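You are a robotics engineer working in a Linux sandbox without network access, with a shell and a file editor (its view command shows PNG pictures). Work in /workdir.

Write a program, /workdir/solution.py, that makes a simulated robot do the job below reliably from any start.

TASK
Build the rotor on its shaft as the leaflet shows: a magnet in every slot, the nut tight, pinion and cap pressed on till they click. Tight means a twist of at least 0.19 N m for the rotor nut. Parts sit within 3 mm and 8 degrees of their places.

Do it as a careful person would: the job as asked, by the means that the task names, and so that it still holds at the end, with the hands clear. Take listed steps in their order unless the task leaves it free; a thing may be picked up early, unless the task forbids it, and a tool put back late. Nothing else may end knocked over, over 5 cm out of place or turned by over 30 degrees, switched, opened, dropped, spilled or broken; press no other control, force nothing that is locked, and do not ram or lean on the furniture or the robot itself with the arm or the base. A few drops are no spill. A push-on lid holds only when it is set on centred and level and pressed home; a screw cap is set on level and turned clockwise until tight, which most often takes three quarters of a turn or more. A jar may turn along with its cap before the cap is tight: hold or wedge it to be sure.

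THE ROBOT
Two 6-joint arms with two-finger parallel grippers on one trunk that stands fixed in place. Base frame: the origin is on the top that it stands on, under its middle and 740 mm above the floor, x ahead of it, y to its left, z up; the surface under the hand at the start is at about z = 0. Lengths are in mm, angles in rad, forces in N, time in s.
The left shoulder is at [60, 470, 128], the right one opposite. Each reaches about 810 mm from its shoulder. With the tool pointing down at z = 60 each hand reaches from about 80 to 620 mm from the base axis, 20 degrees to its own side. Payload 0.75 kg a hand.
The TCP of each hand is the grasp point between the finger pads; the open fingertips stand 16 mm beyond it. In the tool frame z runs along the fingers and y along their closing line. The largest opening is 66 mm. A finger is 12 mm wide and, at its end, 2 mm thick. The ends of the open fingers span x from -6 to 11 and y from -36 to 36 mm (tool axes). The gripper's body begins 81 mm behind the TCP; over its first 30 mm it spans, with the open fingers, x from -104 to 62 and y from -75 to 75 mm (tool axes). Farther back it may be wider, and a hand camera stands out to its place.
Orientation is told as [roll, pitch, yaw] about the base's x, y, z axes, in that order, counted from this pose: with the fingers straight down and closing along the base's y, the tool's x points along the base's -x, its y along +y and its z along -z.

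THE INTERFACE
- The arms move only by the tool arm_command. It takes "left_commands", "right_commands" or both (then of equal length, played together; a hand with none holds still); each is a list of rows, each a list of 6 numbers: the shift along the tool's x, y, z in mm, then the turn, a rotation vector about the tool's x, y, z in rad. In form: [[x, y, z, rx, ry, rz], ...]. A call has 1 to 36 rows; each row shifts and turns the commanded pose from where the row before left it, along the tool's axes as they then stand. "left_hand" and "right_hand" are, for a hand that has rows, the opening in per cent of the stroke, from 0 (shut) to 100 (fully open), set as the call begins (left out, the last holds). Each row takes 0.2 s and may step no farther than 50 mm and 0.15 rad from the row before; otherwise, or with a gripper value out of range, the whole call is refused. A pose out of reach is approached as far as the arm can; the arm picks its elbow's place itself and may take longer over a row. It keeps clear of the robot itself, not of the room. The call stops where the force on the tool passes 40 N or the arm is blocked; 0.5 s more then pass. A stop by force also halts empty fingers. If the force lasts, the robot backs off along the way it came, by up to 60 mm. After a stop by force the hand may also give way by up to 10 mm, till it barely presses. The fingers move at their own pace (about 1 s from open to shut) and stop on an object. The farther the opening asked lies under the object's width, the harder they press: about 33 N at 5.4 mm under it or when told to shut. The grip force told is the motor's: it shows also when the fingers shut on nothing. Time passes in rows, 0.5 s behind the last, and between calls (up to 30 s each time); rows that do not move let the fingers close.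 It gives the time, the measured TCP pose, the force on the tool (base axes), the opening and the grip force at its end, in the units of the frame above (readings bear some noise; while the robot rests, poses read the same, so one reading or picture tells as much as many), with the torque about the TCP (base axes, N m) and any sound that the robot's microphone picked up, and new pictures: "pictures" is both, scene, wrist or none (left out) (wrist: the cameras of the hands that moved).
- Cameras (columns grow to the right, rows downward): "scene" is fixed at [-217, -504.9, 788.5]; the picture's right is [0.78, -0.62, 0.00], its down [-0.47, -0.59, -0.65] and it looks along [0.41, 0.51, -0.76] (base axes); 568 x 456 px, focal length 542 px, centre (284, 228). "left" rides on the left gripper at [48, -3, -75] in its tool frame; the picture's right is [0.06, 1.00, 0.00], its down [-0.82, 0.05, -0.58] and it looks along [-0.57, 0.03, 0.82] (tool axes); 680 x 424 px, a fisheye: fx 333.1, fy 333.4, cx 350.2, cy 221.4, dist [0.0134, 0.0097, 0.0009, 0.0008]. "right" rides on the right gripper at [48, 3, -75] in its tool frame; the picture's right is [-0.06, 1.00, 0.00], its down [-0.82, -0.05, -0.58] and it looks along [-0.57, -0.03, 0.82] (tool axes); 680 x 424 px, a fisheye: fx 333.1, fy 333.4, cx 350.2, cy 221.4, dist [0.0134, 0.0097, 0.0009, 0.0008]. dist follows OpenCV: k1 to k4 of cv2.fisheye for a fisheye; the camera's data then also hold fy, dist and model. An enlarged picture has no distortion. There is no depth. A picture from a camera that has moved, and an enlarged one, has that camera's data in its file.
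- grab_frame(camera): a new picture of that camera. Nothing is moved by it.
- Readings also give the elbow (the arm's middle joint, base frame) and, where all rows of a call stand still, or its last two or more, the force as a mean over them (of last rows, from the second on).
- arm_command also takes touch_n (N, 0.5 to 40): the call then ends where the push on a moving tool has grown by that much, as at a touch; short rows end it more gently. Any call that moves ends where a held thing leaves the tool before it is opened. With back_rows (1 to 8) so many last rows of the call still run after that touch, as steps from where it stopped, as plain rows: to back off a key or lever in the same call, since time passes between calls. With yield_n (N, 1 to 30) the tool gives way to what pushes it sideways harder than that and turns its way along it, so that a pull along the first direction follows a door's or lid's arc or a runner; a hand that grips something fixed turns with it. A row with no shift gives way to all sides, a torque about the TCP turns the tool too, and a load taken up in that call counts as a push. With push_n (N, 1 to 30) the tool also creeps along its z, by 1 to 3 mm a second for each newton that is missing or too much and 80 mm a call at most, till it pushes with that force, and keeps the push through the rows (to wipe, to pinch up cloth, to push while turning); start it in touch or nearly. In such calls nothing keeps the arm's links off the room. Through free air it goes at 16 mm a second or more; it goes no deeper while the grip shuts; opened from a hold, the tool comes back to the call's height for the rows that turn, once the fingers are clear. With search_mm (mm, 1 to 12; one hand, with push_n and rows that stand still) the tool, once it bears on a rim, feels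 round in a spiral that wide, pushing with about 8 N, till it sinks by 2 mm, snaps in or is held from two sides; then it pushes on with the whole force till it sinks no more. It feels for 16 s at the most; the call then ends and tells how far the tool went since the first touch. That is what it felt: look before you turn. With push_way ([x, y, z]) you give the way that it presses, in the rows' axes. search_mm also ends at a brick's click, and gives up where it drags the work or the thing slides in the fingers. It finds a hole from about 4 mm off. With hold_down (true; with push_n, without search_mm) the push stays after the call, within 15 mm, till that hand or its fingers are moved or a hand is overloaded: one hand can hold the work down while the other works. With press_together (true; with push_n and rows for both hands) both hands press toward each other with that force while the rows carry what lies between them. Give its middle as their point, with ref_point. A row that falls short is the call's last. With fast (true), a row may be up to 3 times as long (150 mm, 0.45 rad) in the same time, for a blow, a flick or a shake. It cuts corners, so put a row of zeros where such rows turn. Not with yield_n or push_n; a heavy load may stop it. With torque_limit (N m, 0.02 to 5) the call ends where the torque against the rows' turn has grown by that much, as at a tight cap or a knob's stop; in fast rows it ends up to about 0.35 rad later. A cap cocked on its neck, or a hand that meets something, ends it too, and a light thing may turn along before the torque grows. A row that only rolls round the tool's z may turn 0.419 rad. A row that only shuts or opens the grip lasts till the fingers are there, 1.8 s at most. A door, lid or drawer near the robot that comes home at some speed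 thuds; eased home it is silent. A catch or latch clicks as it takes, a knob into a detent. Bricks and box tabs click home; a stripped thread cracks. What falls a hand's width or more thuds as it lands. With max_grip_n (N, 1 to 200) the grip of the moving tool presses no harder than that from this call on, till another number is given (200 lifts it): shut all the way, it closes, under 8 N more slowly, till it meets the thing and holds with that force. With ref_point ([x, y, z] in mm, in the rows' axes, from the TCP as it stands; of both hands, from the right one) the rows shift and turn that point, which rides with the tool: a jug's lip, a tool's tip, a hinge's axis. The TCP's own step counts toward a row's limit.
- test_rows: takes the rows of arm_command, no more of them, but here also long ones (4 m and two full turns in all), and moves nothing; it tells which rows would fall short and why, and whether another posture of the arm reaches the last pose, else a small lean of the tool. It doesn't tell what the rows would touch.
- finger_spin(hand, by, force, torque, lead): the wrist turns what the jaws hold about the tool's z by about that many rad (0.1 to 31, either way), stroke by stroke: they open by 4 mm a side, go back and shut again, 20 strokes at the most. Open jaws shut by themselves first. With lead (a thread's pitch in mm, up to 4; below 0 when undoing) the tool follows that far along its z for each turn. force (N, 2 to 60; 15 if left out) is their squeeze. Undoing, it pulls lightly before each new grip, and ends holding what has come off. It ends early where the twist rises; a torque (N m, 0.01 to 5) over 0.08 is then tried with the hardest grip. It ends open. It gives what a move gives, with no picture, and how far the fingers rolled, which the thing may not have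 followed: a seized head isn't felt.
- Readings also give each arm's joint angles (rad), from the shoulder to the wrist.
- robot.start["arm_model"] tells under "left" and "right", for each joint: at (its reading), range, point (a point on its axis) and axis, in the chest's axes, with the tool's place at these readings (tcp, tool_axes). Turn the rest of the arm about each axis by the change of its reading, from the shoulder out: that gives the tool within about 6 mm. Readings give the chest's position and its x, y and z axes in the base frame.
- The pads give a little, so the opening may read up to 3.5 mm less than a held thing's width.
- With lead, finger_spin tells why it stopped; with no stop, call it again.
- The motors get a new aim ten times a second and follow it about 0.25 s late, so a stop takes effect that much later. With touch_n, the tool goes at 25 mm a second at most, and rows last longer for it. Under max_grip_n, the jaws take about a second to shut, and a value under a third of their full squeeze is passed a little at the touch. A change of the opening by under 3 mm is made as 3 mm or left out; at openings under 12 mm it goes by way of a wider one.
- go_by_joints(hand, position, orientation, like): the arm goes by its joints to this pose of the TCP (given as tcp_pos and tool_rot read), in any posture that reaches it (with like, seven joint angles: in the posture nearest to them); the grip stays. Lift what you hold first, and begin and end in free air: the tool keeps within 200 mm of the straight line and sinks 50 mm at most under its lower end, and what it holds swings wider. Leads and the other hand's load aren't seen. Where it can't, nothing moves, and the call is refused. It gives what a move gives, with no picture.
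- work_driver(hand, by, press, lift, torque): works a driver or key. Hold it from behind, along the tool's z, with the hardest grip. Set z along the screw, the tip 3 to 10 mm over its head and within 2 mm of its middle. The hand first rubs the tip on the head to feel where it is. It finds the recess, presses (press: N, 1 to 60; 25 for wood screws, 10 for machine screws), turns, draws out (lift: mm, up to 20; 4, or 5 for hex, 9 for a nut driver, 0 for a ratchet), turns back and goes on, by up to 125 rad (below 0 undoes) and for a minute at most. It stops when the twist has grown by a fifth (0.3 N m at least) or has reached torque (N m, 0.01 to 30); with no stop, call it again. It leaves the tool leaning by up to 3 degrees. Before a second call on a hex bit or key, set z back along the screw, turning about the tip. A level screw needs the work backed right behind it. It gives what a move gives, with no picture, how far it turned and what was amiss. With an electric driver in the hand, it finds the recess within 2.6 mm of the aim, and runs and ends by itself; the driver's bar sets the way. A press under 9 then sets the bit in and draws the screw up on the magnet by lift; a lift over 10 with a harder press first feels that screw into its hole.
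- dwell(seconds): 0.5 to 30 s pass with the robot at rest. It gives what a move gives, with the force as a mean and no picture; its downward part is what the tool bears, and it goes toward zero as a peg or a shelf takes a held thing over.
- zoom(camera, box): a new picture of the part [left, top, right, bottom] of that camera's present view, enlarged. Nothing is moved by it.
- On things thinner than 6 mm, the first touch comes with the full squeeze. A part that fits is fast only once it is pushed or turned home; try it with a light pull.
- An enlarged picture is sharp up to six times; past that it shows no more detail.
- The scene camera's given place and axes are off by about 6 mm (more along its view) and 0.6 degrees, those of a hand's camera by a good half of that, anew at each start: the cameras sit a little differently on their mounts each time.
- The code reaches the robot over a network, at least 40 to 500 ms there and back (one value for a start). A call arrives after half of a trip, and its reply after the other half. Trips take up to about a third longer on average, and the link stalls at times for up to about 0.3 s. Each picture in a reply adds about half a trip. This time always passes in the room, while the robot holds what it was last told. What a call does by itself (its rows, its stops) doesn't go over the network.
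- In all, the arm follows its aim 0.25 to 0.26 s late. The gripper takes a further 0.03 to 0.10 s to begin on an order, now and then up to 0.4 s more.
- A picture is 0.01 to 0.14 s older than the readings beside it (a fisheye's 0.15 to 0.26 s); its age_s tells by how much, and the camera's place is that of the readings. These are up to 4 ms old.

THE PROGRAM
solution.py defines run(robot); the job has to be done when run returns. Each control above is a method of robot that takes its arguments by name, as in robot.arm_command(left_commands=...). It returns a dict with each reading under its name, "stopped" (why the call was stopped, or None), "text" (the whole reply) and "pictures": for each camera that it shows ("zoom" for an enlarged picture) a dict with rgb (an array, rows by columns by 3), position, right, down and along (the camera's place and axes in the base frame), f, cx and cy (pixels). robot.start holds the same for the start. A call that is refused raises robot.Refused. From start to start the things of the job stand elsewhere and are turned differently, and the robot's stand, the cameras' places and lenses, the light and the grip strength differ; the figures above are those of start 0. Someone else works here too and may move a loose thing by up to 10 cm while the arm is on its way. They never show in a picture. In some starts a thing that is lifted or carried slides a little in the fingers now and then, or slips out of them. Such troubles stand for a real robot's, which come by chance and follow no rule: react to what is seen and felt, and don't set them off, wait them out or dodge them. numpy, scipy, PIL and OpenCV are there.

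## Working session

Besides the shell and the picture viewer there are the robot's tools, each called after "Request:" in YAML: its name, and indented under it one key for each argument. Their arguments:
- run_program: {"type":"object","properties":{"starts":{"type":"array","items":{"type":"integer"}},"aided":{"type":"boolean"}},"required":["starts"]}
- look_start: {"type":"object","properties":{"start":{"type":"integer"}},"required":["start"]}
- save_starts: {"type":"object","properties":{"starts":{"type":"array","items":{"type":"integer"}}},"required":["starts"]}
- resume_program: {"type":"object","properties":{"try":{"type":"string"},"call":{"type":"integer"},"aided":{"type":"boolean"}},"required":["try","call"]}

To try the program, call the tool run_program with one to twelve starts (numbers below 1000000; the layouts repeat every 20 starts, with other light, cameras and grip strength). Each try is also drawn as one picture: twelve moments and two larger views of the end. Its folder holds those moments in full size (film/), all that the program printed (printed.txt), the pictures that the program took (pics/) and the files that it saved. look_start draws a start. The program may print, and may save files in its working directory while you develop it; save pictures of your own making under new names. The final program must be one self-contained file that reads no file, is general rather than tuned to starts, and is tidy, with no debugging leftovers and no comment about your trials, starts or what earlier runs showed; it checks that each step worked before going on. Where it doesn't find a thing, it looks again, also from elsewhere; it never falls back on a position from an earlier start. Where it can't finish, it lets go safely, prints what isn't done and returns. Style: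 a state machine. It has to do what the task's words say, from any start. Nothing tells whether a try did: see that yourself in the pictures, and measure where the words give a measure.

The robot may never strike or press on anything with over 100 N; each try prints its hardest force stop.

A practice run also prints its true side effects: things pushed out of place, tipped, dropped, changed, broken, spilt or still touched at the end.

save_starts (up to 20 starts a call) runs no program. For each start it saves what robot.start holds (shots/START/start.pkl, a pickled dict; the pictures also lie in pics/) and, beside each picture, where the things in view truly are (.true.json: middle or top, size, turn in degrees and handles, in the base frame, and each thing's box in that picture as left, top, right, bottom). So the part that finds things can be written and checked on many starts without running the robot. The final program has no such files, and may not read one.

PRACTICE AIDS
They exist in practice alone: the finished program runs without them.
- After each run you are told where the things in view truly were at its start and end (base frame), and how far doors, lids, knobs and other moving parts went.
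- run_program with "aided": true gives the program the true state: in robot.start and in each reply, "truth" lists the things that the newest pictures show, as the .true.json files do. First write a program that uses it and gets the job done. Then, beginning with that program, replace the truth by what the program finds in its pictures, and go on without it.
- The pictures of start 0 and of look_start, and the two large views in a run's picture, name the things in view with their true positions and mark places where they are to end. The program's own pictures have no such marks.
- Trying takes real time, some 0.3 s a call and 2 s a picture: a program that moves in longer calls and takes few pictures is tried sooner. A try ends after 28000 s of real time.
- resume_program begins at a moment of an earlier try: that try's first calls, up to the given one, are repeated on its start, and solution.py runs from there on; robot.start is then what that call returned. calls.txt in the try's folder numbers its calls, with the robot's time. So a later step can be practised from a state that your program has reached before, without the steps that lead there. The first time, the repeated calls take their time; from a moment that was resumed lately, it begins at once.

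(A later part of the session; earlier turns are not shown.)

```bash
cd /workdir && cat src/h_job.py
```

```text
# ---------------------------------------------------------------- the job

# grip: the part's pose in the hand; turn: the angle between equally good grips; fits: the same for its seat;
# rest: the height at which it is laid out; stub: how far it reaches below its origin; weight in N.
Part = namedtuple("Part", "shape width opening grip turn fits rest stub weight")
FREE = np.pi / 12
PARTS = {
    "ring": Part(RING, 56, 66, upright(-3, 0, -1.5), FREE, 2 * np.pi, 0, 0, 1.4),
    "core": Part(CORE, 56, 66, upright(-3, 0, -6), FREE, 2 * np.pi, 0, 0, 2.4),
    "magnet": Part(MAGNET, 18, 28, upright(-2.5, 0, -13), np.pi, np.pi, TRAY_FLOOR, 0, 0),
    "nut": Part(NUT, 24, 40, upright(0, 0, -1.5), np.pi / 3, FREE, 0, 0, 0),
    "pinion": Part(PINION, 20.6, 36, upright(-3, 0, -3, np.pi / 12), np.pi / 6, FREE, BLOCK_HEIGHT, 16, 0),
    "bearing": Part(BEARING, 30, 44, pitched(np.eye(4), 0.25) @ upright(-3, 0, -2.5), FREE, FREE, 0, 0, 0),
    "cap": Part(CAP, 17, 32, upright(-3, 0, -6), FREE, FREE, 0, 0, 0),
}

# seat: the height at which the part ends; mouth: the height at which it begins to enter.
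Step = namedtuple("Step", "kind seat mouth slot", defaults=[None])
PINION_TOP = SHAFT_TOP + JOURNAL_TOP
STEPS = [Step("ring", COLLAR, SHAFT_TOP),
         Step("core", 54, SHAFT_TOP), *(Step("magnet", 54, 74, slot) for slot in range(6)),
         Step("core", 74, SHAFT_TOP), *(Step("magnet", 74, 94, slot) for slot in range(6)),
         Step("ring", 94, SHAFT_TOP), Step("nut", 102, SHAFT_TOP), Step("pinion", SHAFT_TOP, SHAFT_TOP),
         Step("bearing", SHAFT_TOP + GEAR_HEIGHT, PINION_TOP), Step("cap", PINION_TOP - 9, PINION_TOP)]

Spot = namedtuple("Spot", "kind side place score")
POCKETS = [upright(x, y, TRAY_FLOOR) for y in (33, -33) for x in range(-90, 91, 36)]
POLE = [(0, 0, 25, 999), (0, 0, 45, 60)]
LOOK_HEIGHT = 62.0
LEANS = sorted(((a, b) for a in (0, -0.07, 0.07) for b in (0, -0.07, 0.07)), key=norm)
SHIFTS = [(0, 0), (0, 0), (0.9, 0), (-0.9, 0), (0, 0.9), (0, -0.9), (1.7, 0), (-1.7, 0)]
STEADY, SLID = [0.5, 0.2, 0.3, 0.003, 0.003, 0.02], [2.5, 0.3, 2.5, 0.02, 0.08, 0.06]


def turns(angle):
    return [upright(0, 0, 0, yaw) for yaw in np.arange(0, 2 * np.pi - 0.01, angle)]


class Job:
    """The state machine. Each state is a method that gives the name of the next."""

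    def __init__(self, robot):
        self.robot = robot
        self.arms = {side: Arm(robot, side) for side in ("left", "right")}
        self.arm = None
        self.done = self.misses = 0
        self.spots, self.leaflet = [], {}
        self.spot = self.held = self.core = self.fit = None

    def run(self, state="prepare"):
        while state:
            state = getattr(self, state)()

    # ------------------------------------------------------------ what is known

    @property
    def step(self):
        return STEPS[self.done]

    @property
    def part(self):
        return PARTS[self.step.kind]

    def top(self):
        """The height of the rotor as it stands."""
        return max([SHAFT_TOP] + [step.seat + PARTS[step.kind].shape.height for step in STEPS[:self.done]])

    def safe_height(self):
        """The height of the fingertips at which they and their load pass over everything."""
        return self.top() + 18 + (0 if self.held is None else self.part.stub - self.held[2, 3])

    def posts(self, but=None):
        """What stands in the way of the arm at work, as upright posts, but for what stands at a place."""
        arm = self.arm
        x, y = arm.fixture[:2, 3]
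        posts = [*POLE, (*arm.shoulder, 75, 999), (*arm.shoulder, 110, 25),
                 (x, y, 55, 9), (x, y, 28, 102), (x, y, 14, self.top()), *self.leaflet.get(arm.side, [])]
        for spot in self.spots:
            shape = PARTS[spot.kind].shape
            if spot.side == arm.side and spot.score > 0.6 and (but is None or norm(spot.place[:2, 3] - but) > 25):
                posts.append((*spot.place[:2, 3], shape.radius, spot.place[2, 3] + shape.height))
        return np.array(posts, float)

    def rotor(self):
        """The fixture's shape, as far as the parts on it leave it in view."""
        fitted = [(PARTS[step.kind].shape, step.seat) for step in STEPS[:self.done] if step.slot is None]
        shape = FIXTURE.within([(shape.radius + 1, seat, seat + shape.height) for shape, seat in fitted])
        return shape

    def seat(self):
        """Where the part in work is to end, in the arm's frame."""
        step = self.step
        if step.slot is None:
            return self.arm.fixture @ upright(0, 0, step.seat)
        return self.arm.fixture @ self.core @ upright(0, 0, 0, SLOT_ANGLES[step.slot]) @ upright(SLOT_RADIUS, 0, 0)

    def hand_over_seat(self, height, fit, held, aside=0.0):
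        """The hand's pose that has the part's lowest point at this height over the mouth of its seat."""
        step = self.step
        hand = raised(self.seat() @ fit, step.mouth + self.part.stub + height - step.seat) @ inv(held)
        return frame(rot([0, 0, yaw_of(hand)]) @ [aside, 0, 0]) @ hand

    def best_fit(self, held):
        """The turn of the part on its seat that leaves the arm the most room, and that room."""
        arm, part, posts = self.arm, self.part, np.array(POLE, float)
        aside = 0 if self.step.kind == "magnet" else part.shape.radius + 8
        options = []
        for fit in turns(part.fits):
            poses = [self.hand_over_seat(16, fit, held, way) for way in (0, aside)]
            room = arm.comfort(poses, part.width, posts)
            if self.step.kind == "magnet":
                room -= 22 * (apply(inv(poses[0]), arm.fixture[:3, 3])[0] < 0)
            elif room > -np.inf:
                room -= abs(arm.posture(poses[0])[ROLL])
            options.append((room, fit))
        return max(options, key=lambda option: option[0])

    def best_grip(self, place, keyed):
        """The hand's pose for taking the part at a place that leaves the arm the most room."""
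        arm, part, posts = self.arm, self.part, self.posts(place[:2, 3])
        options = []
        for turn in turns(part.turn):
            hand = place @ turn @ inv(part.grip)
            room = arm.comfort([hand, raised(hand, LOOK_HEIGHT - hand[2, 3])], part.opening, posts)
            if room > -np.inf:
                room = min(room, self.best_fit(inv(hand) @ place)[0] + 5) if keyed else room
                options.append((room - 2 * abs(arm.posture(hand)[ROLL] - arm.joints[ROLL]), hand))
        room, hand = max(options, key=lambda option: option[0], default=(-np.inf, None))
        if room == -np.inf:
            raise Trouble("the %s is out of reach" % self.step.kind)
        return hand

    # ------------------------------------------------------------ helpers

    def use(self, side):
        """Put one arm to work, with the other out of its way."""
        if self.arm not in (None, self.arms[side]):
            self.arm.park(self.safe_height(), self.posts())
        self.arm = self.arms[side]
        return self.arm

    def travel(self, goal, **options):
        self.arm.travel(goal, self.safe_height(), self.posts(), **options)

    def load_corners(self):
        """The corners of a body that holds the part in the fingers, in the hand's axes."""
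        shape = self.part.shape
        if self.step.kind == "magnet":
            return apply(self.held, [(x, y, z) for x in (-3.5, 3.5) for y in (-10, 10) for z in (-0.5, 21)])
        return drum(self.held, shape.radius + 1.5, -1 - self.part.stub, shape.height + 1)

    def look(self, points=()):
        """A picture of these points. The part in the fingers is measured in it, then left out of it."""
        arm, part = self.arm, self.part
        if self.held is None:
            return arm.look(points)
        if abs(arm.width - part.width) > 4:
            raise Trouble("the %s is not in the fingers" % self.step.kind)
        picture = arm.look([*points, *apply(arm.hand(), self.load_corners() * [1.3, 1.3, 1])])
        held = arm.measure(picture, part.shape, HELD, self.held, STEADY, 1.5, least=0.8)
        if held is None:
            held = arm.measure(picture, part.shape, HELD, self.held, SLID, 7, 0.15, FINE_SCALES)
        if held is None:
            raise Trouble("the %s does not show in the fingers" % self.step.kind)
        self.held = held
        picture.cover(apply(inv(arm.mount), self.load_corners()))
        return picture

    def look_at_fixture(self, reach=4.0):
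        arm = self.arm
        picture = self.look([*drum(arm.fixture, 60, 0, 0), *drum(arm.fixture, 16, 102, self.top())])
        return arm.measure(picture, self.rotor(), FIXED, np.eye(4), EXACT, reach, 0.1 * (reach > 10),
                           SCALES if reach > 10 else (1.0,), 0.5) is not None

    def look_at_core(self, filled):
        """Measure the top core, of which so many slots are filled."""
        arm = self.arm
        picture = self.look(drum(arm.fixture @ self.core, 32, 20, 20))
        shape = Shape(28, 20, 0, [arc(28, 20), SLOTS[len(SLOTS) // 6 * filled:]], [keyed_bore(20)],
                      [(9, 0, SHAFT_TOP - self.core[2, 3])])
        core = arm.measure(picture, shape, FIXED, self.core, [0.2, 0.2, 0.1, 0.002, 0.002, 0.02], 4)
        if core is not None:
            self.core = upright(*core[:2, 3], self.core[2, 3], yaw_of(core))
        return core is not None

    def lock_on(self, picture, lean):
        """Try to fit the fixture, with a guess at how far the hand leans from its readings."""
        arm = self.arm
        arm.offsets[[FOREARM, WRIST]] = lean
        found, _ = match(picture, FIXTURE, arm.sight(picture, FIXED, np.eye(4)), 30, 1, SCALES[::2])[0]
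        found = arm.camera(picture) @ found
        arm.fixture = upright(*found[:2, 3], 0, yaw_of(found))
        return arm.measure(picture, FIXTURE, FIXED, np.eye(4), EXACT, 15, 0.1, SCALES, 0.7) is not None

    def calibrate(self, bench):
        """Find the fixture, and learn the arm's offsets by looking at it from three sides."""
        arm = self.arm
        for spot, _ in bench.find("fixture", [(arm.shoulder, 130), ((0, 0), 80)], 0.25):
            toward = (spot - arm.shoulder) / norm(spot - arm.shoulder)
            arm.fixture = upright(*spot, 0, np.pi)
            self.travel(arm.facing(*(spot - 50 * toward), 160))
            picture = arm.look(drum(arm.fixture, 85, 0, 60))
            if any(self.lock_on(picture, lean) for lean in LEANS):
                break
        else:
            raise Trouble("the fixture is not to be found")
        for roll in (1.9, -1.9, 0):
            self.travel(arm.facing(*(arm.fixture[:2, 3] - 15 * toward), SHAFT_TOP + 25, roll))
            self.look_at_fixture(15)

    def scan(self):
        """Pictures of the arm's side of the bench."""
        arm, pictures = self.arm, []
        for y, pitch in ((310, 0.25), (200, 0.25), (90, 0.25), (90, 0)):
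            self.travel(pitched(upright(170, y * arm.sign, 224, -arm.sign * np.pi / 2), pitch))
            pictures.append(arm.glance())
        return pictures

    def chart(self, pictures):
        """Note what the pictures of the arm at work show on the bench."""
        arm = self.arm
        bench = BenchMap(arm, pictures)
        skip = [(arm.shoulder, 120), ((0, 0), 60), (arm.fixture[:2, 3], 55), ((200, -600 * arm.sign), 540)]
        self.spots = [spot for spot in self.spots if spot.side != arm.side]
        for kind in ("ring", "core", "nut", "pinion", "bearing", "cap"):
            for place, score in bench.find("block" if kind == "pinion" else kind, skip):
                self.spots.append(Spot(kind, arm.side, upright(*place, PARTS[kind].rest), score))
        tray = bench.tray()
        if tray is not None and tray[1, 3] * arm.sign > 0:
            self.spots += [Spot("magnet", arm.side, tray @ pocket, 1.0) for pocket in POCKETS]
        pale = bench.largest("pale", 25)
        self.leaflet[arm.side] = [(x, y, 8, 135) for x, y in np.unique(np.round(pale / 16) * 16, axis=0)]

    # ------------------------------------------------------------ states

    def prepare(self):
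        for arm in self.arms.values():
            arm.go(upright(230, 380 * arm.sign, 264, -arm.sign * np.pi / 2), opening=66)
        for side in ("right", "left"):
            arm = self.use(side)
            if not arm.find_fingertips():
                raise Trouble("the fingertips do not show")
            pictures = self.scan()
            self.calibrate(BenchMap(arm, pictures))
            self.chart(pictures)
        return "choose"

    def choose(self):
        if self.done == len(STEPS):
            return "finish"
        spots = [spot for spot in self.spots if spot.kind == self.step.kind]
        if not spots:
            raise Trouble("no %s is in sight" % self.step.kind)
        self.spot = max(spots, key=lambda spot: spot.score + 0.1 * np.sign(spot.place[1, 3]) * self.arms[spot.side].sign)
        self.spots = [spot for spot in self.spots if spot is not self.spot]
        self.use(self.spot.side)
        if self.step.slot == 0:
            self.core = upright(0, 0, self.step.seat)
        return "find"

    def find(self):
        """Look at the part from above, till the hand stands as it will take it."""
        arm, part, place = self.arm, self.part, self.spot.place
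        hand = self.best_grip(place, False)
        self.travel(raised(hand, LOOK_HEIGHT - hand[2, 3]), opening=part.opening)
        reach, turn = (12, 0.15) if self.step.kind == "magnet" else (18, np.pi)
        for _ in range(3):
            picture = arm.look(drum(place, part.shape.radius + reach, 0, part.shape.height))
            shape = part.shape.within([(20, 0, 8)] if self.step.kind == "magnet" else [])
            place = arm.measure(picture, shape, BENCH, place, [reach, reach, 0.4, 0.003, 0.003, 0.2],
                                reach, turn, FINE_SCALES)
            if place is None:
                return "choose"
            place = upright(*place[:2, 3], part.rest, yaw_of(place))
            hand = self.best_grip(place, part.fits > np.pi)
            hover = raised(hand, LOOK_HEIGHT - hand[2, 3])
            step = between(arm.hand(), hover)
            if norm(step[:2]) < 10 and norm(step[3:]) < 0.35:
                break
            if norm(step[3:]) < 0.6:
                arm.go(hover)
            else:
                self.travel(hover)
            reach, turn = 6, 0.1
        self.spot = self.spot._replace(place=place)
        self.spots = [spot for spot in self.spots if spot.side != arm.side or norm(spot.place[:2, 3] - place[:2, 3]) > 20]
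        return "pick"

    def pick(self):
        arm, part, place = self.arm, self.part, self.spot.place
        hand = self.best_grip(place, part.fits > np.pi)
        arm.go(raised(hand, part.shape.height + part.grip[2, 3] + 8), hand, step=12)
        arm.settle(arm.posture(hand), 0.7, 1.0)
        arm.set_fingers(0)
        if abs(arm.width - part.width) > 4:
            raise Trouble("the fingers missed the %s" % self.step.kind)
        self.held = inv(arm.hand()) @ place
        self.held[1, 3] = 0
        arm.weight = part.weight
        arm.go(raised(arm.hand(), 25), step=8)
        self.look()
        return "carry"

    def carry(self):
        """Bring the part next to its seat and look at both."""
        self.fit = self.best_fit(self.held)[1]
        if self.step.kind == "magnet":
            if not self.misses:
                self.travel(self.hand_over_seat(18, self.fit, self.held))
            seen = self.look_at_core(self.step.slot)
        else:
            self.travel(self.hand_over_seat(14, self.fit, self.held, self.part.shape.radius + 8))
            seen = self.look_at_fixture()
        if not seen:
            raise Trouble("the seat of the %s does not show" % self.step.kind)
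        return "enter"

    def enter(self):
        """Line the part up over its seat and dip it in."""
        arm, magnet = self.arm, self.step.kind == "magnet"
        shift = frame((*SHIFTS[self.misses], 0))
        goal = self.hand_over_seat(0, self.fit, self.held) @ shift
        for _ in range(3):
            hover = arm.dipped(arm.posture(goal), -16 if magnet else -6)
            if norm(arm.hand(hover)[:3, 3] - arm.hand()[:3, 3]) > 4:
                arm.move(arm.chain.line(arm.joints, hover, 10))
            arm.settle(hover, 0.35, 2.5)
            self.look_at_core(self.step.slot) if magnet else self.look_at_fixture()
            goal = self.hand_over_seat(0, self.fit, self.held) @ shift
            gap = arm.hand()[2, 3] - goal[2, 3]
            self.miss = between(goal, arm.hand(arm.dipped(arm.joints, gap)))[:2]
            if np.abs(self.miss).max() < 0.6:
                break
        hover = arm.joints
        arm.move([arm.dipped(hover, depth) for depth in (gap / 2, gap - 1, gap + 2, gap + 5, gap + 9)], free=False)
        self.sunk = goal[2, 3] - arm.hand()[2, 3]
        if self.sunk > 3.5:
            return "lower"
        arm.move([arm.dipped(arm.joints, -gap - 2)], free=False)
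        self.misses += 1
        if self.misses == len(SHIFTS):
            raise Trouble("the %s does not enter" % self.step.kind)
        return "carry"

    def lower(self):
        arm, step = self.arm, self.step
        seated = self.hand_over_seat(step.seat - step.mouth, self.fit, self.held)
        if step.kind == "magnet":
            seated = raised(seated, step.mouth + 2 - seated[2, 3])
        arm.go(seated, step=6, free=False)
        self.short = arm.hand()[2, 3] - seated[2, 3]
        if self.short > 3:
            raise Trouble("the %s sticks" % step.kind)
        return "release"

    def release(self):
        arm = self.arm
        arm.set_fingers(self.part.opening)
        self.held, arm.weight = None, 0.0
        return "inspect"

    def inspect(self):
        arm, step, part = self.arm, self.step, self.part
        hand = arm.hand()
        arm.go(raised(hand, 22), step=10)
        seat = inv(arm.fixture) @ self.seat()
        picture = arm.look(drum(self.seat(), part.shape.radius + 8, part.shape.height, part.shape.height))
        shape = part.shape.within([(9, 0, SHAFT_TOP - step.seat)] if step.slot is None else [(20, 0, 8)])
        place = arm.measure(picture, shape, FIXED, seat, [0.3, 0.3, 2, 0.01, 0.01, 0.04], 3, 0)
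        self.check = None if place is None else between(seat, place)
        self.done, self.misses = self.done + 1, 0
        return "choose"

    def finish(self):
        self.arm.park(self.safe_height(), self.posts())


def run(robot):
    Job(robot).run()
```

```bash
cd /workdir && cat src/a_geom.py src/b_arm.py
```

```text
from collections import namedtuple
from contextlib import suppress

import cv2
import numpy as np
from scipy.spatial.transform import Rotation


class Trouble(Exception):
    """A step did not work out."""


# ---------------------------------------------------------------- frames

def rot(vector):
    return cv2.Rodrigues(np.asarray(vector, float))[0]


def rotvec(matrix):
    return Rotation.from_matrix(matrix).as_rotvec()


def frame(position=(0, 0, 0), rotation=None):
    pose = np.eye(4)
    pose[:3, 3] = position
    if rotation is not None:
        pose[:3, :3] = rotation
    return pose


def upright(x, y, z, yaw=0.0):
    return frame((x, y, z), rot([0, 0, yaw]))


def pitched(pose, angle):
    return pose @ frame(rotation=rot([0, angle, 0]))


def raised(pose, height):
    return frame((0, 0, height)) @ pose


def inv(pose):
    return frame(-pose[:3, :3].T @ pose[:3, 3], pose[:3, :3].T)


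def apply(pose, points):
    return np.asarray(points, float) @ pose[:3, :3].T + pose[:3, 3]


def nudge(twist):
    """The pose that shifts by twist[:3] and turns by twist[3:]."""
    return frame(twist[:3], rot(twist[3:]))


def between(a, b):
    """Pose b in the axes of pose a, as shift and rotation vector."""
    step = inv(a) @ b
    return np.r_[step[:3, 3], rotvec(step[:3, :3])]


def wrap(angle, period=2 * np.pi):
    return (angle + period / 2) % period - period / 2


def yaw_of(pose):
    """The heading of the y axis, counted from the base's y."""
    return np.arctan2(-pose[0, 1], pose[1, 1])


def tilt_of(pose):
    return np.arccos(np.clip(pose[2, 2], -1, 1))


def norm(vector):
    return float(np.linalg.norm(vector))


# ---------------------------------------------------------------- arms

JOINTS = [0, 1, 3, 4, 5, 6]
WAIST, SHOULDER, ELBOW, FOREARM, WRIST, ROLL = range(6)
DOWN = np.diag([-1.0, 1.0, -1.0])
# A hand's pose is that of its fingertips' middle, with z up the fingers and the camera toward -x.
TIPS = frame((0, 0, 16), DOWN)
SOFTNESS = np.array([0, 5, 7, 0, 0, 0]) * 1e-6  # rad for each N mm


class Chain:
    """An arm's kinematics by its joint readings."""

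    def __init__(self, start, side):
        model = start["arm_model"][side]
        chest = frame(start["chest position"], np.transpose(start["chest axes"]))
        self.rest = np.array(model["at"])[JOINTS]
        self.limits = np.array(model["range"])[JOINTS]
        self.points = apply(chest, model["point"])[JOINTS]
        axes = np.array(model["axis"])[JOINTS] @ chest[:3, :3].T
        self.axes = axes / np.linalg.norm(axes, axis=1, keepdims=True)
        self.hand = chest @ frame(model["tcp"], rot(rotvec(np.transpose(model["tool_axes"])))) @ TIPS

    def motion(self, joints):
        """The hand's pose and its Jacobian in base axes."""
        turn, shift, axes, points = np.eye(3), np.zeros(3), [], []
        for axis, point, angle in zip(self.axes, self.points, joints - self.rest):
            axes.append(turn @ axis)
            points.append(turn @ point + shift)
            turn = turn @ rot(axis * angle)
            shift = points[-1] - turn @ point
        pose = frame(shift, turn) @ self.hand
        return pose, np.hstack([np.cross(axes, pose[:3, 3] - points), axes]).T

    def pose(self, joints):
        return self.motion(joints)[0]

    def solve(self, goal, joints):
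        """The joint angles for a pose, found from a posture near it."""
        joints = np.array(joints, float)
        for _ in range(40):
            pose, jacobian = self.motion(joints)
            error = np.r_[goal[:3, 3] - pose[:3, 3], rotvec(goal[:3, :3] @ pose[:3, :3].T)]
            step = np.linalg.lstsq(jacobian, error, rcond=1e-9)[0]
            size = np.abs(step).max()
            joints += step * 0.4 / max(size, 0.4)
            if size < 1e-4:
                return joints
        raise Trouble("a pose is out of reach")

    def posture(self, goal):
        """The elbow-up joint angles for a hand that points roughly down."""
        reach = goal[:2, 3] - self.points[0, :2]
        now = self.hand[:2, 3] - self.points[0, :2]
        swing = wrap(np.arctan2(reach[1], reach[0]) - np.arctan2(now[1], now[0]))
        roll = wrap(yaw_of(goal) - yaw_of(self.hand) - swing)
        seed = self.rest + [swing * self.axes[0, 2], 0, 0, 0, 0, roll * self.axes[5, 2]]
        joints = self.solve(goal, seed)
        joints[ROLL] = wrap(joints[ROLL])
        return joints

    def room(self, joints):
        """How far the joints are from their nearest end, and the elbow from being too straight."""
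        return min((joints - self.limits[:, 0]).min(), (self.limits[:, 1] - joints).min(), (joints[ELBOW] - 0.2) / 2)

    def line(self, start, goal, step):
        """Joint angles that lead the hand straight from one posture to another, easing in and out."""
        a, b = self.pose(start)[:3, 3], self.pose(goal)[:3, 3]
        count = int(max(norm(b - a) / step, np.abs((goal - start) * [1, 1, 1, 1, 1, 0.7]).max() / 0.1) * 1.3) + 1
        path = []
        for t in np.arange(1, count + 1) / count:
            t -= 0.4 * np.sin(2 * np.pi * t) / (2 * np.pi)
            joints = start + t * (goal - start)
            path.append(self.solve(frame(a + t * (b - a), self.pose(joints)[:3, :3]), joints))
        return path


class Drive:
    """Moves an arm to joint readings, making up for the sag and the friction of its joints."""

    def __init__(self, robot, side):
        self.robot, self.side = robot, side
        self.chain = Chain(robot.start, side)
        self.more_sag, self.more_play = np.zeros(6), np.zeros(6)
        self.weight = 0.0
        self.order = None
        self.read(robot.start)

    def read(self, reply):
        side = self.side
        turn = Rotation.from_euler("xyz", reply[side + "_tool_rot"]).as_matrix() @ DOWN
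        seed = np.array(reply[side + "_joint angles"])[JOINTS]
        self.joints = self.chain.solve(frame(reply[side + "_tcp_pos"], turn) @ TIPS, seed)
        self.width = reply[side + "_width"]
        self.text = reply["text"]
        return reply

    def aim(self, joints, way=0):
        """The command under which the joints come to these readings when they move that way (0: hold)."""
        pose, jacobian = self.chain.motion(joints)
        lever = norm(pose[:2, 3] - self.chain.points[0, :2])
        sag = np.array([0, 0.05 * lever - 2, 7, 0, 0, 0]) / 1000 - self.weight * jacobian[2] * SOFTNESS
        play = np.array([2.6, 0.022 * lever + 7, 7, 2.8, 4.5, 2.8]) / 1000
        return joints - sag - self.more_sag + way * (play + self.more_play)

    def anchor(self):
        """Command the posture that the arm has: that takes any load off it and makes the command known."""
        pose = self.chain.pose(self.aim(self.joints)) @ inv(TIPS)
        position = np.round(pose[:3, 3], 1)
        angles = np.round(Rotation.from_matrix(pose[:3, :3] @ DOWN).as_euler("xyz"), 3)
        self.order = frame(position, Rotation.from_euler("xyz", angles).as_matrix() @ DOWN)
        with suppress(self.robot.Refused):
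            self.read(self.robot.go_by_joints(hand=self.side, position=position.tolist(), orientation=angles.tolist(),
                                              like=np.insert(self.joints, 2, 0).tolist()))

    def command(self, rows, opening=None, **options):
        """Run rows. Tells whether they all ran."""
        if opening is not None:
            options[self.side + "_hand"] = float(np.clip(opening / 0.66, 0, 100))
        reply = self.read(self.robot.arm_command(**{self.side + "_commands": rows}, **options))
        done = not reply["stopped"] and "as far as the arm can" not in reply["text"]
        if not done or "push_n" in options:
            self.order = None
        return done

    def send(self, orders, **options):
        """Command a list of joint angles, one for each row."""
        if self.order is None:
            self.anchor()
        rows = []
        for joints in orders:
            pose = self.chain.pose(joints) @ inv(TIPS)
            step = between(self.order, pose)
            for left in range(int(max(norm(step[:3]) / 48, norm(step[3:]) / 0.145)) + 1, 0, -1):
                row = between(self.order, pose) / left
                rows.append([*np.round(row[:3], 1).tolist(), *np.round(row[3:], 4).tolist()])
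                self.order = self.order @ nudge(rows[-1])
        return all(self.command(part.tolist(), **options) for part in np.array_split(rows, -(-len(rows) // 36)))

    def follow(self, path, free=True, **options):
        """Run through joint readings and rest at the last, with no load on the joints' friction."""
        orders, way = [], np.zeros(6)
        for before, joints in zip([self.joints, *path], path):
            was = way
            way = np.where(np.abs(joints - before) > 1e-4, np.sign(joints - before), way)
            if way[SHOULDER] != was[SHOULDER] or not orders:
                orders.append(self.aim(before, way))
            orders.append(self.aim(joints, way))
        done = self.send(orders + orders[-1:] + [self.aim(path[-1])] * 2, **options)
        if done and free:
            miss = np.clip(self.joints - path[-1], -0.01, 0.01) * [0, 1, 1, 0, 0.5, 0]
            self.more_sag += 0.2 * miss * (way != 0)
            self.more_play = np.clip(self.more_play - 0.12 * way * miss, -0.004, 0.008)
        return done

    def settle(self, goal, tolerance, height=1.5):
        """Correct the joints, group by group, till the hand is within tolerance sideways and height up or down."""
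        jacobian = self.chain.motion(goal)[1]
        sideways = jacobian - np.outer(jacobian[:, SHOULDER], jacobian[2] / jacobian[2, SHOULDER])
        sideways *= np.array([1, 1, 0, 20, 20, 20])[:, None]
        urge = np.zeros(6)
        for attempt in range(7):
            error, wanted, ease = goal - self.joints, self.joints.copy(), 1 + attempt / 6
            urge *= urge * error > 0
            for group in ([WAIST, FOREARM], [ELBOW, WRIST], [ROLL]):
                if norm(sideways[:, group] @ error[group]) > tolerance * ease:
                    wanted[group] = goal[group] + urge[group]
            if abs(jacobian[2] @ (goal - wanted)) > height * ease:
                wanted[SHOULDER] = goal[SHOULDER] + urge[SHOULDER]
            before = self.joints
            if (wanted == before).all() or not self.follow([wanted]):
                return
            stuck = (wanted != before) & (np.abs(self.joints - before) < 0.4 * np.abs(error))
            urge += stuck * np.clip(error, -0.0015, 0.0015)

    def dipped(self, joints, depth):
        """The posture in which the shoulder alone has taken the hand this much lower."""
        return joints - np.eye(6)[SHOULDER] * depth / self.chain.motion(joints)[1][2, SHOULDER]
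```

```bash
cd /workdir && cat src/c_shapes.py src/d_vision.py src/e_eye.py
```

```text
# ---------------------------------------------------------------- the parts' edges
# An edge point is a row: its place, its direction, the side that is known to be the brighter one, and
# the side from which alone it shows (+1 left, -1 right, 0 either). Outlines have their inside on the left.

def arc(radius, z, bright=0, centre=(0, 0), count=None):
    count = count or int(np.clip(radius * 4, 20, 72))
    angle = 2 * np.pi * (np.arange(count) + 0.5) / count
    c, s, one = np.cos(angle), np.sin(angle), np.ones(count)
    return np.c_[centre[0] + radius * c, centre[1] + radius * s, z * one, -s, c, 0 * one, bright * one, 0 * one]


def stroke(a, b, bright=0, count=8):
    a, b = np.array(a, float), np.array(b, float)
    t = 0.1 + 0.8 * (np.arange(count) + 0.5) / count
    return np.c_[a + t[:, None] * (b - a), np.tile(np.r_[(b - a) / norm(b - a), bright, 0], (count, 1))]


def outline(corners, z, bright=0, counts=(8,), closed=True):
    ends = list(zip(corners, [*corners[1:], corners[0]]))[:None if closed else -1]
    return np.vstack([stroke((*a, z), (*b, z), bright, counts[i % len(counts)]) for i, (a, b) in enumerate(ends)])


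def oblong(half_x, half_y, z, bright=0, counts=(8,)):
    corners = [(half_x, -half_y), (half_x, half_y), (-half_x, half_y), (-half_x, -half_y)]
    return outline(corners, z, bright, counts)


def moved(pose, edges):
    return np.c_[apply(pose, edges[:, :3]), edges[:, 3:6] @ pose[:3, :3].T, edges[:, 6:]]


def seen_from(side, edges):
    return np.c_[edges[:, :7], np.full(len(edges), side)]


def around(edges, count, first=0.0):
    return np.vstack([moved(upright(0, 0, 0, first + 2 * np.pi * i / count), edges) for i in range(count)])


def keyed_bore(z):
    bore = arc(8.3, z, -1)
    keyway = outline([(7.93, -2.45), (11.05, -2.45), (11.05, 2.45), (7.93, 2.45)], z, -1, (6,), closed=False)
    return np.vstack([bore[bore[:, 0] < 7.7], keyway])


class Shape:
    """A part as the camera sees it. Its origin is the middle of its underside.

    face: the edges of one level face, by which it is found; others: further edges;
    posts: upright cylinders (radius, foot, top) that hide edges; period: the turn that maps it on itself;
    grain: how close its edges lie to each other.
    """

    def __init__(self, radius, height, period, face, others=(), posts=(), grain=1.2):
        self.radius, self.height, self.period, self.posts, self.grain = radius, height, period, posts, grain
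        self.face = np.vstack(face)
        self.edges = np.vstack([self.face, *others])
        self.level = float(np.median(self.face[:, 2]))

    def shown(self, edges, eye):
        """Those of the edges that show from a place."""
        points = edges[:, :3]
        ray = eye - points
        hidden = (edges[:, 3] * ray[:, 1] - edges[:, 4] * ray[:, 0]) * edges[:, 7] < 0
        for radius, foot, top in self.posts:
            enter = np.maximum((foot - points[:, 2]) / ray[:, 2], 0)
            leave = (top - 0.05 - points[:, 2]) / ray[:, 2]
            nearest = -(points[:, :2] * ray[:, :2]).sum(1) / (ray[:, :2] ** 2).sum(1)
            t = np.clip(nearest, enter, np.maximum(enter, leave))
            hidden |= (leave > enter) & (np.hypot(*(points[:, :2] + t[:, None] * ray[:, :2]).T) < radius)
        return edges[~hidden]

    def within(self, posts):
        """The same shape among more things that hide it."""
        return Shape(self.radius, self.height, self.period, [self.face], [self.edges[len(self.face):]],
                     [*self.posts, *posts], self.grain)


COLLAR, SHAFT_TOP = 46.0, 114.6
SLOT_RADIUS, SLOT_ANGLES = 21.0, np.radians(30 + 60 * np.arange(6))
GEAR_HEIGHT, JOURNAL_TOP, BLOCK_HEIGHT = 14.0, 32.0, 20.0
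TRAY_FLOOR = 6.0

HEXAGON = [(13.86 * np.cos(a), 13.86 * np.sin(a)) for a in np.radians(60 * np.arange(6))]
PLATE = [seen_from(1, oblong(42, 42, 6.4, counts=(20,))), seen_from(-1, oblong(42, 42, 1.4, counts=(20,))),
         around(arc(6.35, 8.9, 1, (32, 32)), 4)]
SHAFT_END = [arc(7, SHAFT_TOP, count=40), arc(4.2, SHAFT_TOP, -1, count=32)]
SLOTS = around(moved(frame((SLOT_RADIUS, 0, 0)), oblong(2.95, 9.45, 20, -1, (8, 3))), 6, SLOT_ANGLES[0])
TEETH = around(outline([(8.2, -1.35), (10.5, -0.7), (10.5, 0.7), (8.2, 1.35)], GEAR_HEIGHT, 0, (2,), False), 12)

FIXTURE = Shape(59, SHAFT_TOP, np.pi / 2, PLATE, [arc(26, 39.9), arc(15.5, COLLAR, 1), *SHAFT_END],
                [(25.9, 0, 39.9), (15.4, 40, COLLAR), (9, COLLAR, 102), (8.1, 102, SHAFT_TOP - 1)])
RING = Shape(28, 8, 2 * np.pi, [arc(28, 8), keyed_bore(8)])
CORE = Shape(28, 20, 2 * np.pi, [arc(28, 20), keyed_bore(20), SLOTS])
NUT = Shape(14, 9, np.pi / 3, [outline(HEXAGON, 8), arc(8.23, 8, -1)], [arc(9.25, 9), arc(11, 9)])
BEARING = Shape(15, 9, 0, [arc(15, 8.3), arc(12.3, 8.3), arc(7.85, 8.3), arc(5.12, 8.3, -1)])
CAP = Shape(8.5, 15, 0, [arc(8.5, 13.5), arc(7, 15)])
MAGNET = Shape(10, 20, np.pi, [oblong(1.8, 8.3, 20, 0, (16, 6)), oblong(2.5, 9, 19.3, 0, (16, 6))],
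               [seen_from(-1, oblong(2.5, 9, 0.7, 0, (24, 6)))], grain=0.3)
BLOCK = Shape(35, BLOCK_HEIGHT, np.pi / 2, [oblong(25, 25, BLOCK_HEIGHT, counts=(20,))],
              posts=[(11, BLOCK_HEIGHT, BLOCK_HEIGHT + GEAR_HEIGHT), (5, 0, BLOCK_HEIGHT + JOURNAL_TOP)])
PINION = Shape(10.5, JOURNAL_TOP, np.pi / 6, [TEETH], [arc(3.8, JOURNAL_TOP, count=32)],
               [(5, GEAR_HEIGHT, JOURNAL_TOP - 1)])


def fingers(opening):
    """The outline of the fingertips, in the hand's axes."""
    y = opening / 2
    corners = [(-11.2, y + 7.85, 14), (-8.4, y + 1.55, 0), (-8.4, y, 0), (1.7, y, 0), (6.0, y + 1.1, 14)]
    one = np.vstack([stroke(a, b, -1, count) for a, b, count in zip(corners, corners[1:], (10, 4, 12, 10))])
    shape = Shape(10, 0, 0, [one, one * [1, -1, 1, 1, -1, 1, -1, 1]])
    shape.level = 0.0
    return shape


def finger_bodies(opening):
    """For each finger the corners of a convex body that holds it, with a margin."""
    y = opening / 2
    one = np.array([(x, y + dy, z) for xs, ys, z in (((-9.4, 2.7), (-0.7, 2.5), -0.7), ((-24, 26), (4, 34), 66))
                    for x in xs for dy in ys])
    return one, one * [1, -1, 1]


# ---------------------------------------------------------------- measuring in pictures

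class Picture:
    """A picture and its lens. Points and poses are given in the camera's axes."""

    def __init__(self, data):
        self.rgb = data["rgb"]
        axes = np.column_stack([data["right"], data["down"], data["along"]])
        self.pose = frame(data["position"], rot(rotvec(axes)))
        self.focal = np.array([data["f"], data.get("fy") or data["f"]])
        self.centre = np.array([data["cx"], data["cy"]]) - 0.5
        self.dist = data["dist"] if data.get("model") == "fisheye" else None
        self.smooth = cv2.GaussianBlur(self.rgb.astype(np.float32), (0, 0), 0.9)
        self.clear = np.ones(self.rgb.shape[:2], np.uint8)

    def project(self, points):
        points = np.asarray(points, float)
        if self.dist is None:
            return self.centre + self.focal * points[..., :2] / np.maximum(points[..., 2:], 1)
        off = np.linalg.norm(points[..., :2], axis=-1, keepdims=True) + 1e-9
        angle = np.arctan2(off, points[..., 2:])
        bent = angle * np.polyval([*self.dist[::-1], 1], angle ** 2)
        return self.centre + self.focal * bent * points[..., :2] / off

    def cover(self, points):
        """Mark what the convex body with these corners hides."""
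        hull = cv2.convexHull(np.clip(self.project(points), -3e4, 3e4).astype(np.int32))
        cv2.fillConvexPoly(self.clear, hull, 0)

    def sample(self, image, pixels, border=cv2.BORDER_REPLICATE):
        pixels = pixels.astype(np.float32)
        return cv2.remap(image, pixels[..., 0], pixels[..., 1], cv2.INTER_LINEAR, borderMode=border)

    def sees(self, pixels):
        return self.sample(self.clear, pixels, cv2.BORDER_CONSTANT) > 0

    def flatten(self, plane, xs, ys):
        """The picture laid on a plane (rows along its y), and where it is in view."""
        x, y = np.meshgrid(xs, ys)
        pixels = self.project(apply(plane, np.dstack([x, y, 0 * x])))
        shrink = (xs[1] - xs[0]) * self.focal[0] / norm(apply(plane, [xs.mean(), ys.mean(), 0]))
        image = self.smooth if self.dist is None else self.rgb.astype(np.float32)
        if shrink > 2:
            image = cv2.GaussianBlur(image, (0, 0), 0.4 * shrink)
        return self.sample(image, pixels), self.sees(pixels)


BINS = 24


def edge_maps(image, seen):
    """For each direction across an edge, how well each pixel shows an edge that brightens that way."""
    image = np.sqrt(image + 10) * 16
    gx, gy = (cv2.Sobel(image, cv2.CV_32F, dx, 1 - dx, scale=0.25) for dx in (1, 0))
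    strongest = (gx ** 2 + gy ** 2).argmax(2)[..., None]
    gx, gy = (np.take_along_axis(g, strongest, 2)[..., 0] for g in (gx, gy))
    size = np.hypot(gx, gy) + 1e-6
    weight = size ** 2 / (size ** 2 + 100) * cv2.erode(seen.astype(np.uint8), np.ones((3, 3)))
    maps = []
    for angle in 2 * np.pi * np.arange(BINS) / BINS:
        along = np.maximum((gx * np.cos(angle) + gy * np.sin(angle)) / size, 0).astype(np.float32)
        maps.append(cv2.GaussianBlur(weight * along ** 8, (0, 0), 0.9))
    return maps + [maps[i] + maps[(i + BINS // 2) % BINS] for i in range(BINS)]


def match(picture, shape, guess, reach, turn, scales=(1.0,)):
    """The poses near a guess at which the shape's face lies best on the picture's edges, and their turns.

    There is one for each scale, the best first.
    """
    step = float(np.clip(shape.radius / 60, 0.15, 0.8))
    slack = int(reach / step) + 1
    half = slack + int(np.abs(shape.face[:, :2]).max() * 1.42 * max(scales) / step) + 2
    grid = step * np.arange(-half, half + 1)
    plane = guess @ frame((0, 0, shape.level))
    maps = edge_maps(*picture.flatten(plane, grid, grid))
    eye = inv(guess)[:3, 3]
    turn = min(turn, shape.period / 2)
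    best = {scale: (-1.0,) for scale in scales}
    for yaw in np.linspace(-turn, turn, 2 * int(turn * shape.radius / (2.5 * step) + 0.5) + 1):
        edges = shape.shown(moved(upright(0, 0, 0, yaw), shape.face), eye)
        sink = (eye[2] - shape.level) / (eye[2] - edges[:, 2:3])
        places = eye[:2] + (edges[:, :2] - eye[:2]) * sink
        across = np.arctan2(edges[:, 4], edges[:, 3]) + np.where(edges[:, 6] < 0, -np.pi / 2, np.pi / 2)
        layers = np.round(across / (2 * np.pi) * BINS).astype(int) % BINS + BINS * (edges[:, 6] == 0)
        for scale in scales:
            corners = np.round(places * scale / step).astype(int) + half - slack
            score = np.zeros((2 * slack + 1,) * 2, np.float32)
            for layer, (x, y) in zip(layers.tolist(), np.clip(corners, 0, 2 * (half - slack)).tolist()):
                score += maps[layer][y:y + 2 * slack + 1, x:x + 2 * slack + 1]
            _, peak, _, place = cv2.minMaxLoc(score)
            best[scale] = max(best[scale], (peak / len(edges), yaw, scale, place))
    results = []
    for _, yaw, scale, place in sorted(best.values(), reverse=True):
        found = plane @ upright(*(step * (np.array(place) - slack)), 0, yaw)
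        found[:3, 3] /= scale
        results.append((found @ frame((0, 0, -shape.level)), yaw))
    return results


def edge_offsets(picture, pixels, normals, bright, reach):
    """How far along its normal each pixel is from the likeliest edge within its reach, and which have one."""
    steps = np.arange(-np.ceil(reach.max()) - 2, np.ceil(reach.max()) + 2.1, 0.5)
    line = pixels[:, None] + steps[None, :, None] * normals[:, None]
    aside = normals[:, None, ::-1] * [1, -1]
    profile = np.sqrt(sum(picture.sample(picture.smooth, line + k * aside) for k in (-1.5, 0, 1.5)) / 3 + 10)
    slope = 16 * (profile[:, 3:] ** 2 - profile[:, :-3] ** 2) / (2 * profile.mean(1, keepdims=True))
    size, places = np.linalg.norm(slope, axis=2), (steps[3:] + steps[:-3]) / 2
    low, mid, high = size[:, :-2], size[:, 1:-1], size[:, 2:]
    away = places[1:-1] / reach[:, None]
    peaks = (mid >= low) & (mid > high) & (mid > 4) & (np.abs(away) < 1)
    peaks &= slope[:, 1:-1].sum(2) * bright[:, None] >= 0
    score = peaks * np.sqrt(mid) * np.exp(-away ** 2)
    pick = np.arange(len(pixels)), score.argmax(1)
    fine = 0.25 * (low - high)[pick] / np.minimum((low - 2 * mid + high)[pick], -1e-6)
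    return places[1:-1][pick[1]] + fine, peaks[pick]


class Fit:
    """A shape fitted to a pinhole picture's edges, from a start pose and a prior with a covariance.

    pose: the result; twist and spread: its offset from the prior and its covariance; surprise: that offset's
    square in standard deviations;
    seen: the share of the edges in view; quality: the share of those that lie on an edge of the picture.
    """

    def __init__(self, picture, shape, prior, covariance, start):
        self.twist, self.spread = between(prior, start), covariance
        self.seen = self.quality = self.surprise = 0.0
        stiffness = np.linalg.inv(covariance)
        for turn, slack in enumerate(np.minimum((1.2, 0.8, 0.6, 0.45, 0.3, 0.25, 0.25), shape.grain)):
            self.pose = prior @ nudge(self.twist)
            edges = shape.shown(shape.face if turn < 2 else shape.edges, inv(self.pose)[:3, 3])
            offsets, found, rows, scale = self.compare(picture, edges, slack, turn >= 2)
            if found.sum() < 8:
                return
            noise = 0.1 + 0.3 * slack
            misses, step = offsets[found] / scale, np.zeros(6)
            rows = rows[found] / scale
            for width in (1.0, 0.5, 0.3):
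                weights = 1 / (1 + ((misses - rows @ step) / (width * slack)) ** 2) / noise ** 2
                self.spread = np.linalg.inv((rows.T * weights) @ rows + stiffness)
                step = self.spread @ (rows.T @ (weights * misses) - stiffness @ self.twist)
            self.twist = between(prior, self.pose @ nudge(step))
        self.pose = prior @ nudge(self.twist)
        self.seen = len(found) / len(edges)
        self.surprise = self.twist @ stiffness @ self.twist
        self.quality = np.sum(np.abs(misses - rows @ step) < max(0.14, 0.6 / scale)) / len(found)

    def compare(self, picture, edges, slack, widen):
        """For the edge points in view: offsets in pixels, which were found, their Jacobian, pixels per mm."""
        points = apply(self.pose, edges[:, :3])
        pixels = picture.project(points)
        along = picture.project(apply(self.pose, edges[:, :3] + 0.1 * edges[:, 3:6])) - pixels
        normals = along[:, ::-1] * [1, -1] / (np.linalg.norm(along, axis=1, keepdims=True) + 1e-9)
        pull = np.c_[normals, -(normals * points[:, :2]).sum(1) / points[:, 2]] * picture.focal[0] / points[:, 2:]
        pull = pull @ self.pose[:3, :3]
        rows = np.c_[pull, np.cross(edges[:, :3], pull)]
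        scale = picture.focal[0] / np.median(points[:, 2])
        doubt = 3 * np.sqrt(((rows @ self.spread) * rows).sum(1)) * widen
        reach = np.maximum(slack * scale, 1.5) + np.minimum(doubt, 2 * scale)
        ends = pixels[:, None] + (reach + 2)[:, None, None] * normals[:, None] * np.array([[-1], [1]])
        use = picture.sees(ends).all(1)
        if not use.any():
            return np.zeros(0), np.zeros(0, bool), rows[use], scale
        return *edge_offsets(picture, pixels[use], normals[use], edges[use, 6], reach[use]), rows[use], scale


# ---------------------------------------------------------------- an arm that corrects itself by its camera

BENCH, FIXED, HELD = "bench", "fixture", "hand"
JOINT_DRIFT = 0.004


class Eye(Drive):
    """Keeps a Kalman filter on the joints' offsets (6), the camera's mount (6) and the fixture's place (3)."""

    def __init__(self, robot, side):
        super().__init__(robot, side)
        self.lens = inv(self.chain.pose(self.joints)) @ Picture(robot.start["pictures"][side]).pose
        self.offsets, self.mount, self.fixture = np.zeros(6), self.lens.copy(), np.eye(4)
        self.doubt = np.diag(np.square([0.01] + [0.03] * 5 + [3] * 3 + [0.006] * 3 + [30, 30, 0.2]))
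        self.looked_from = self.joints

    def hand(self, joints=None):
        """Where the hand truly is, as far as that is known."""
        return self.chain.pose((self.joints if joints is None else joints) + self.offsets)

    def camera(self, picture=None):
        return self.hand(picture and picture.joints) @ self.mount

    def develop(self, data):
        picture = Picture(data)
        picture.joints = self.chain.solve(picture.pose @ inv(self.lens), self.joints)
        travel = norm(picture.joints - self.looked_from)
        self.doubt[:6, :6] += np.eye(6) * (JOINT_DRIFT ** 2 * travel + 0.0003 ** 2)
        self.looked_from = picture.joints
        return picture

    def sight(self, picture, base, place, change=np.zeros(15)):
        """The pose in the camera's axes of a thing with this place on the bench, the fixture or the hand."""
        hand = self.chain.pose(picture.joints + self.offsets + change[:6])
        bases = {BENCH: np.eye(4), FIXED: self.fixture @ upright(*change[12:14], 0, change[14]), HELD: hand}
        return inv(hand @ self.mount @ nudge(change[6:12])) @ bases[base] @ place

    def measure(self, picture, shape, base, place, own, reach=0, turn=0, scales=(1.0,), least=0.6):
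        """Fit a shape near a place and learn from it. Gives its place, or None.

        own: by how much the place is in doubt, as shifts and turns in the base's axes;
        reach, turn and scales: how widely to search for it first.
        """
        starts = [(self.sight(picture, base, place), 0)]
        if reach:
            starts = match(picture, shape, starts[0][0], reach, turn, scales)
            if turn > 0.3:
                place = place @ upright(0, 0, 0, starts[0][1])
        prior = self.sight(picture, base, place)
        slopes = np.transpose([between(prior, self.sight(picture, base, place, 1e-4 * e)) for e in np.eye(15)]) / 1e-4
        own = np.kron(np.eye(2), place[:3, :3].T) * own
        covariance = slopes @ self.doubt @ slopes.T + own @ own.T
        fits = [Fit(picture, shape, prior, covariance, start) for start, _ in starts]
        fit = max(fits, key=lambda fit: fit.quality - 0.005 * fit.surprise)
        if fit.quality < least or fit.seen < 0.15 or fit.surprise > 60:
            return None
        gain = self.doubt @ slopes.T @ np.linalg.inv(covariance)
        change = gain @ fit.twist
        self.doubt -= gain @ (covariance - fit.spread) @ gain.T
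        self.offsets += change[:6]
        self.mount = self.mount @ nudge(change[6:12])
        self.fixture = self.fixture @ upright(*change[12:14], 0, change[14])
        return inv(self.sight(picture, base, np.eye(4))) @ fit.pose
```

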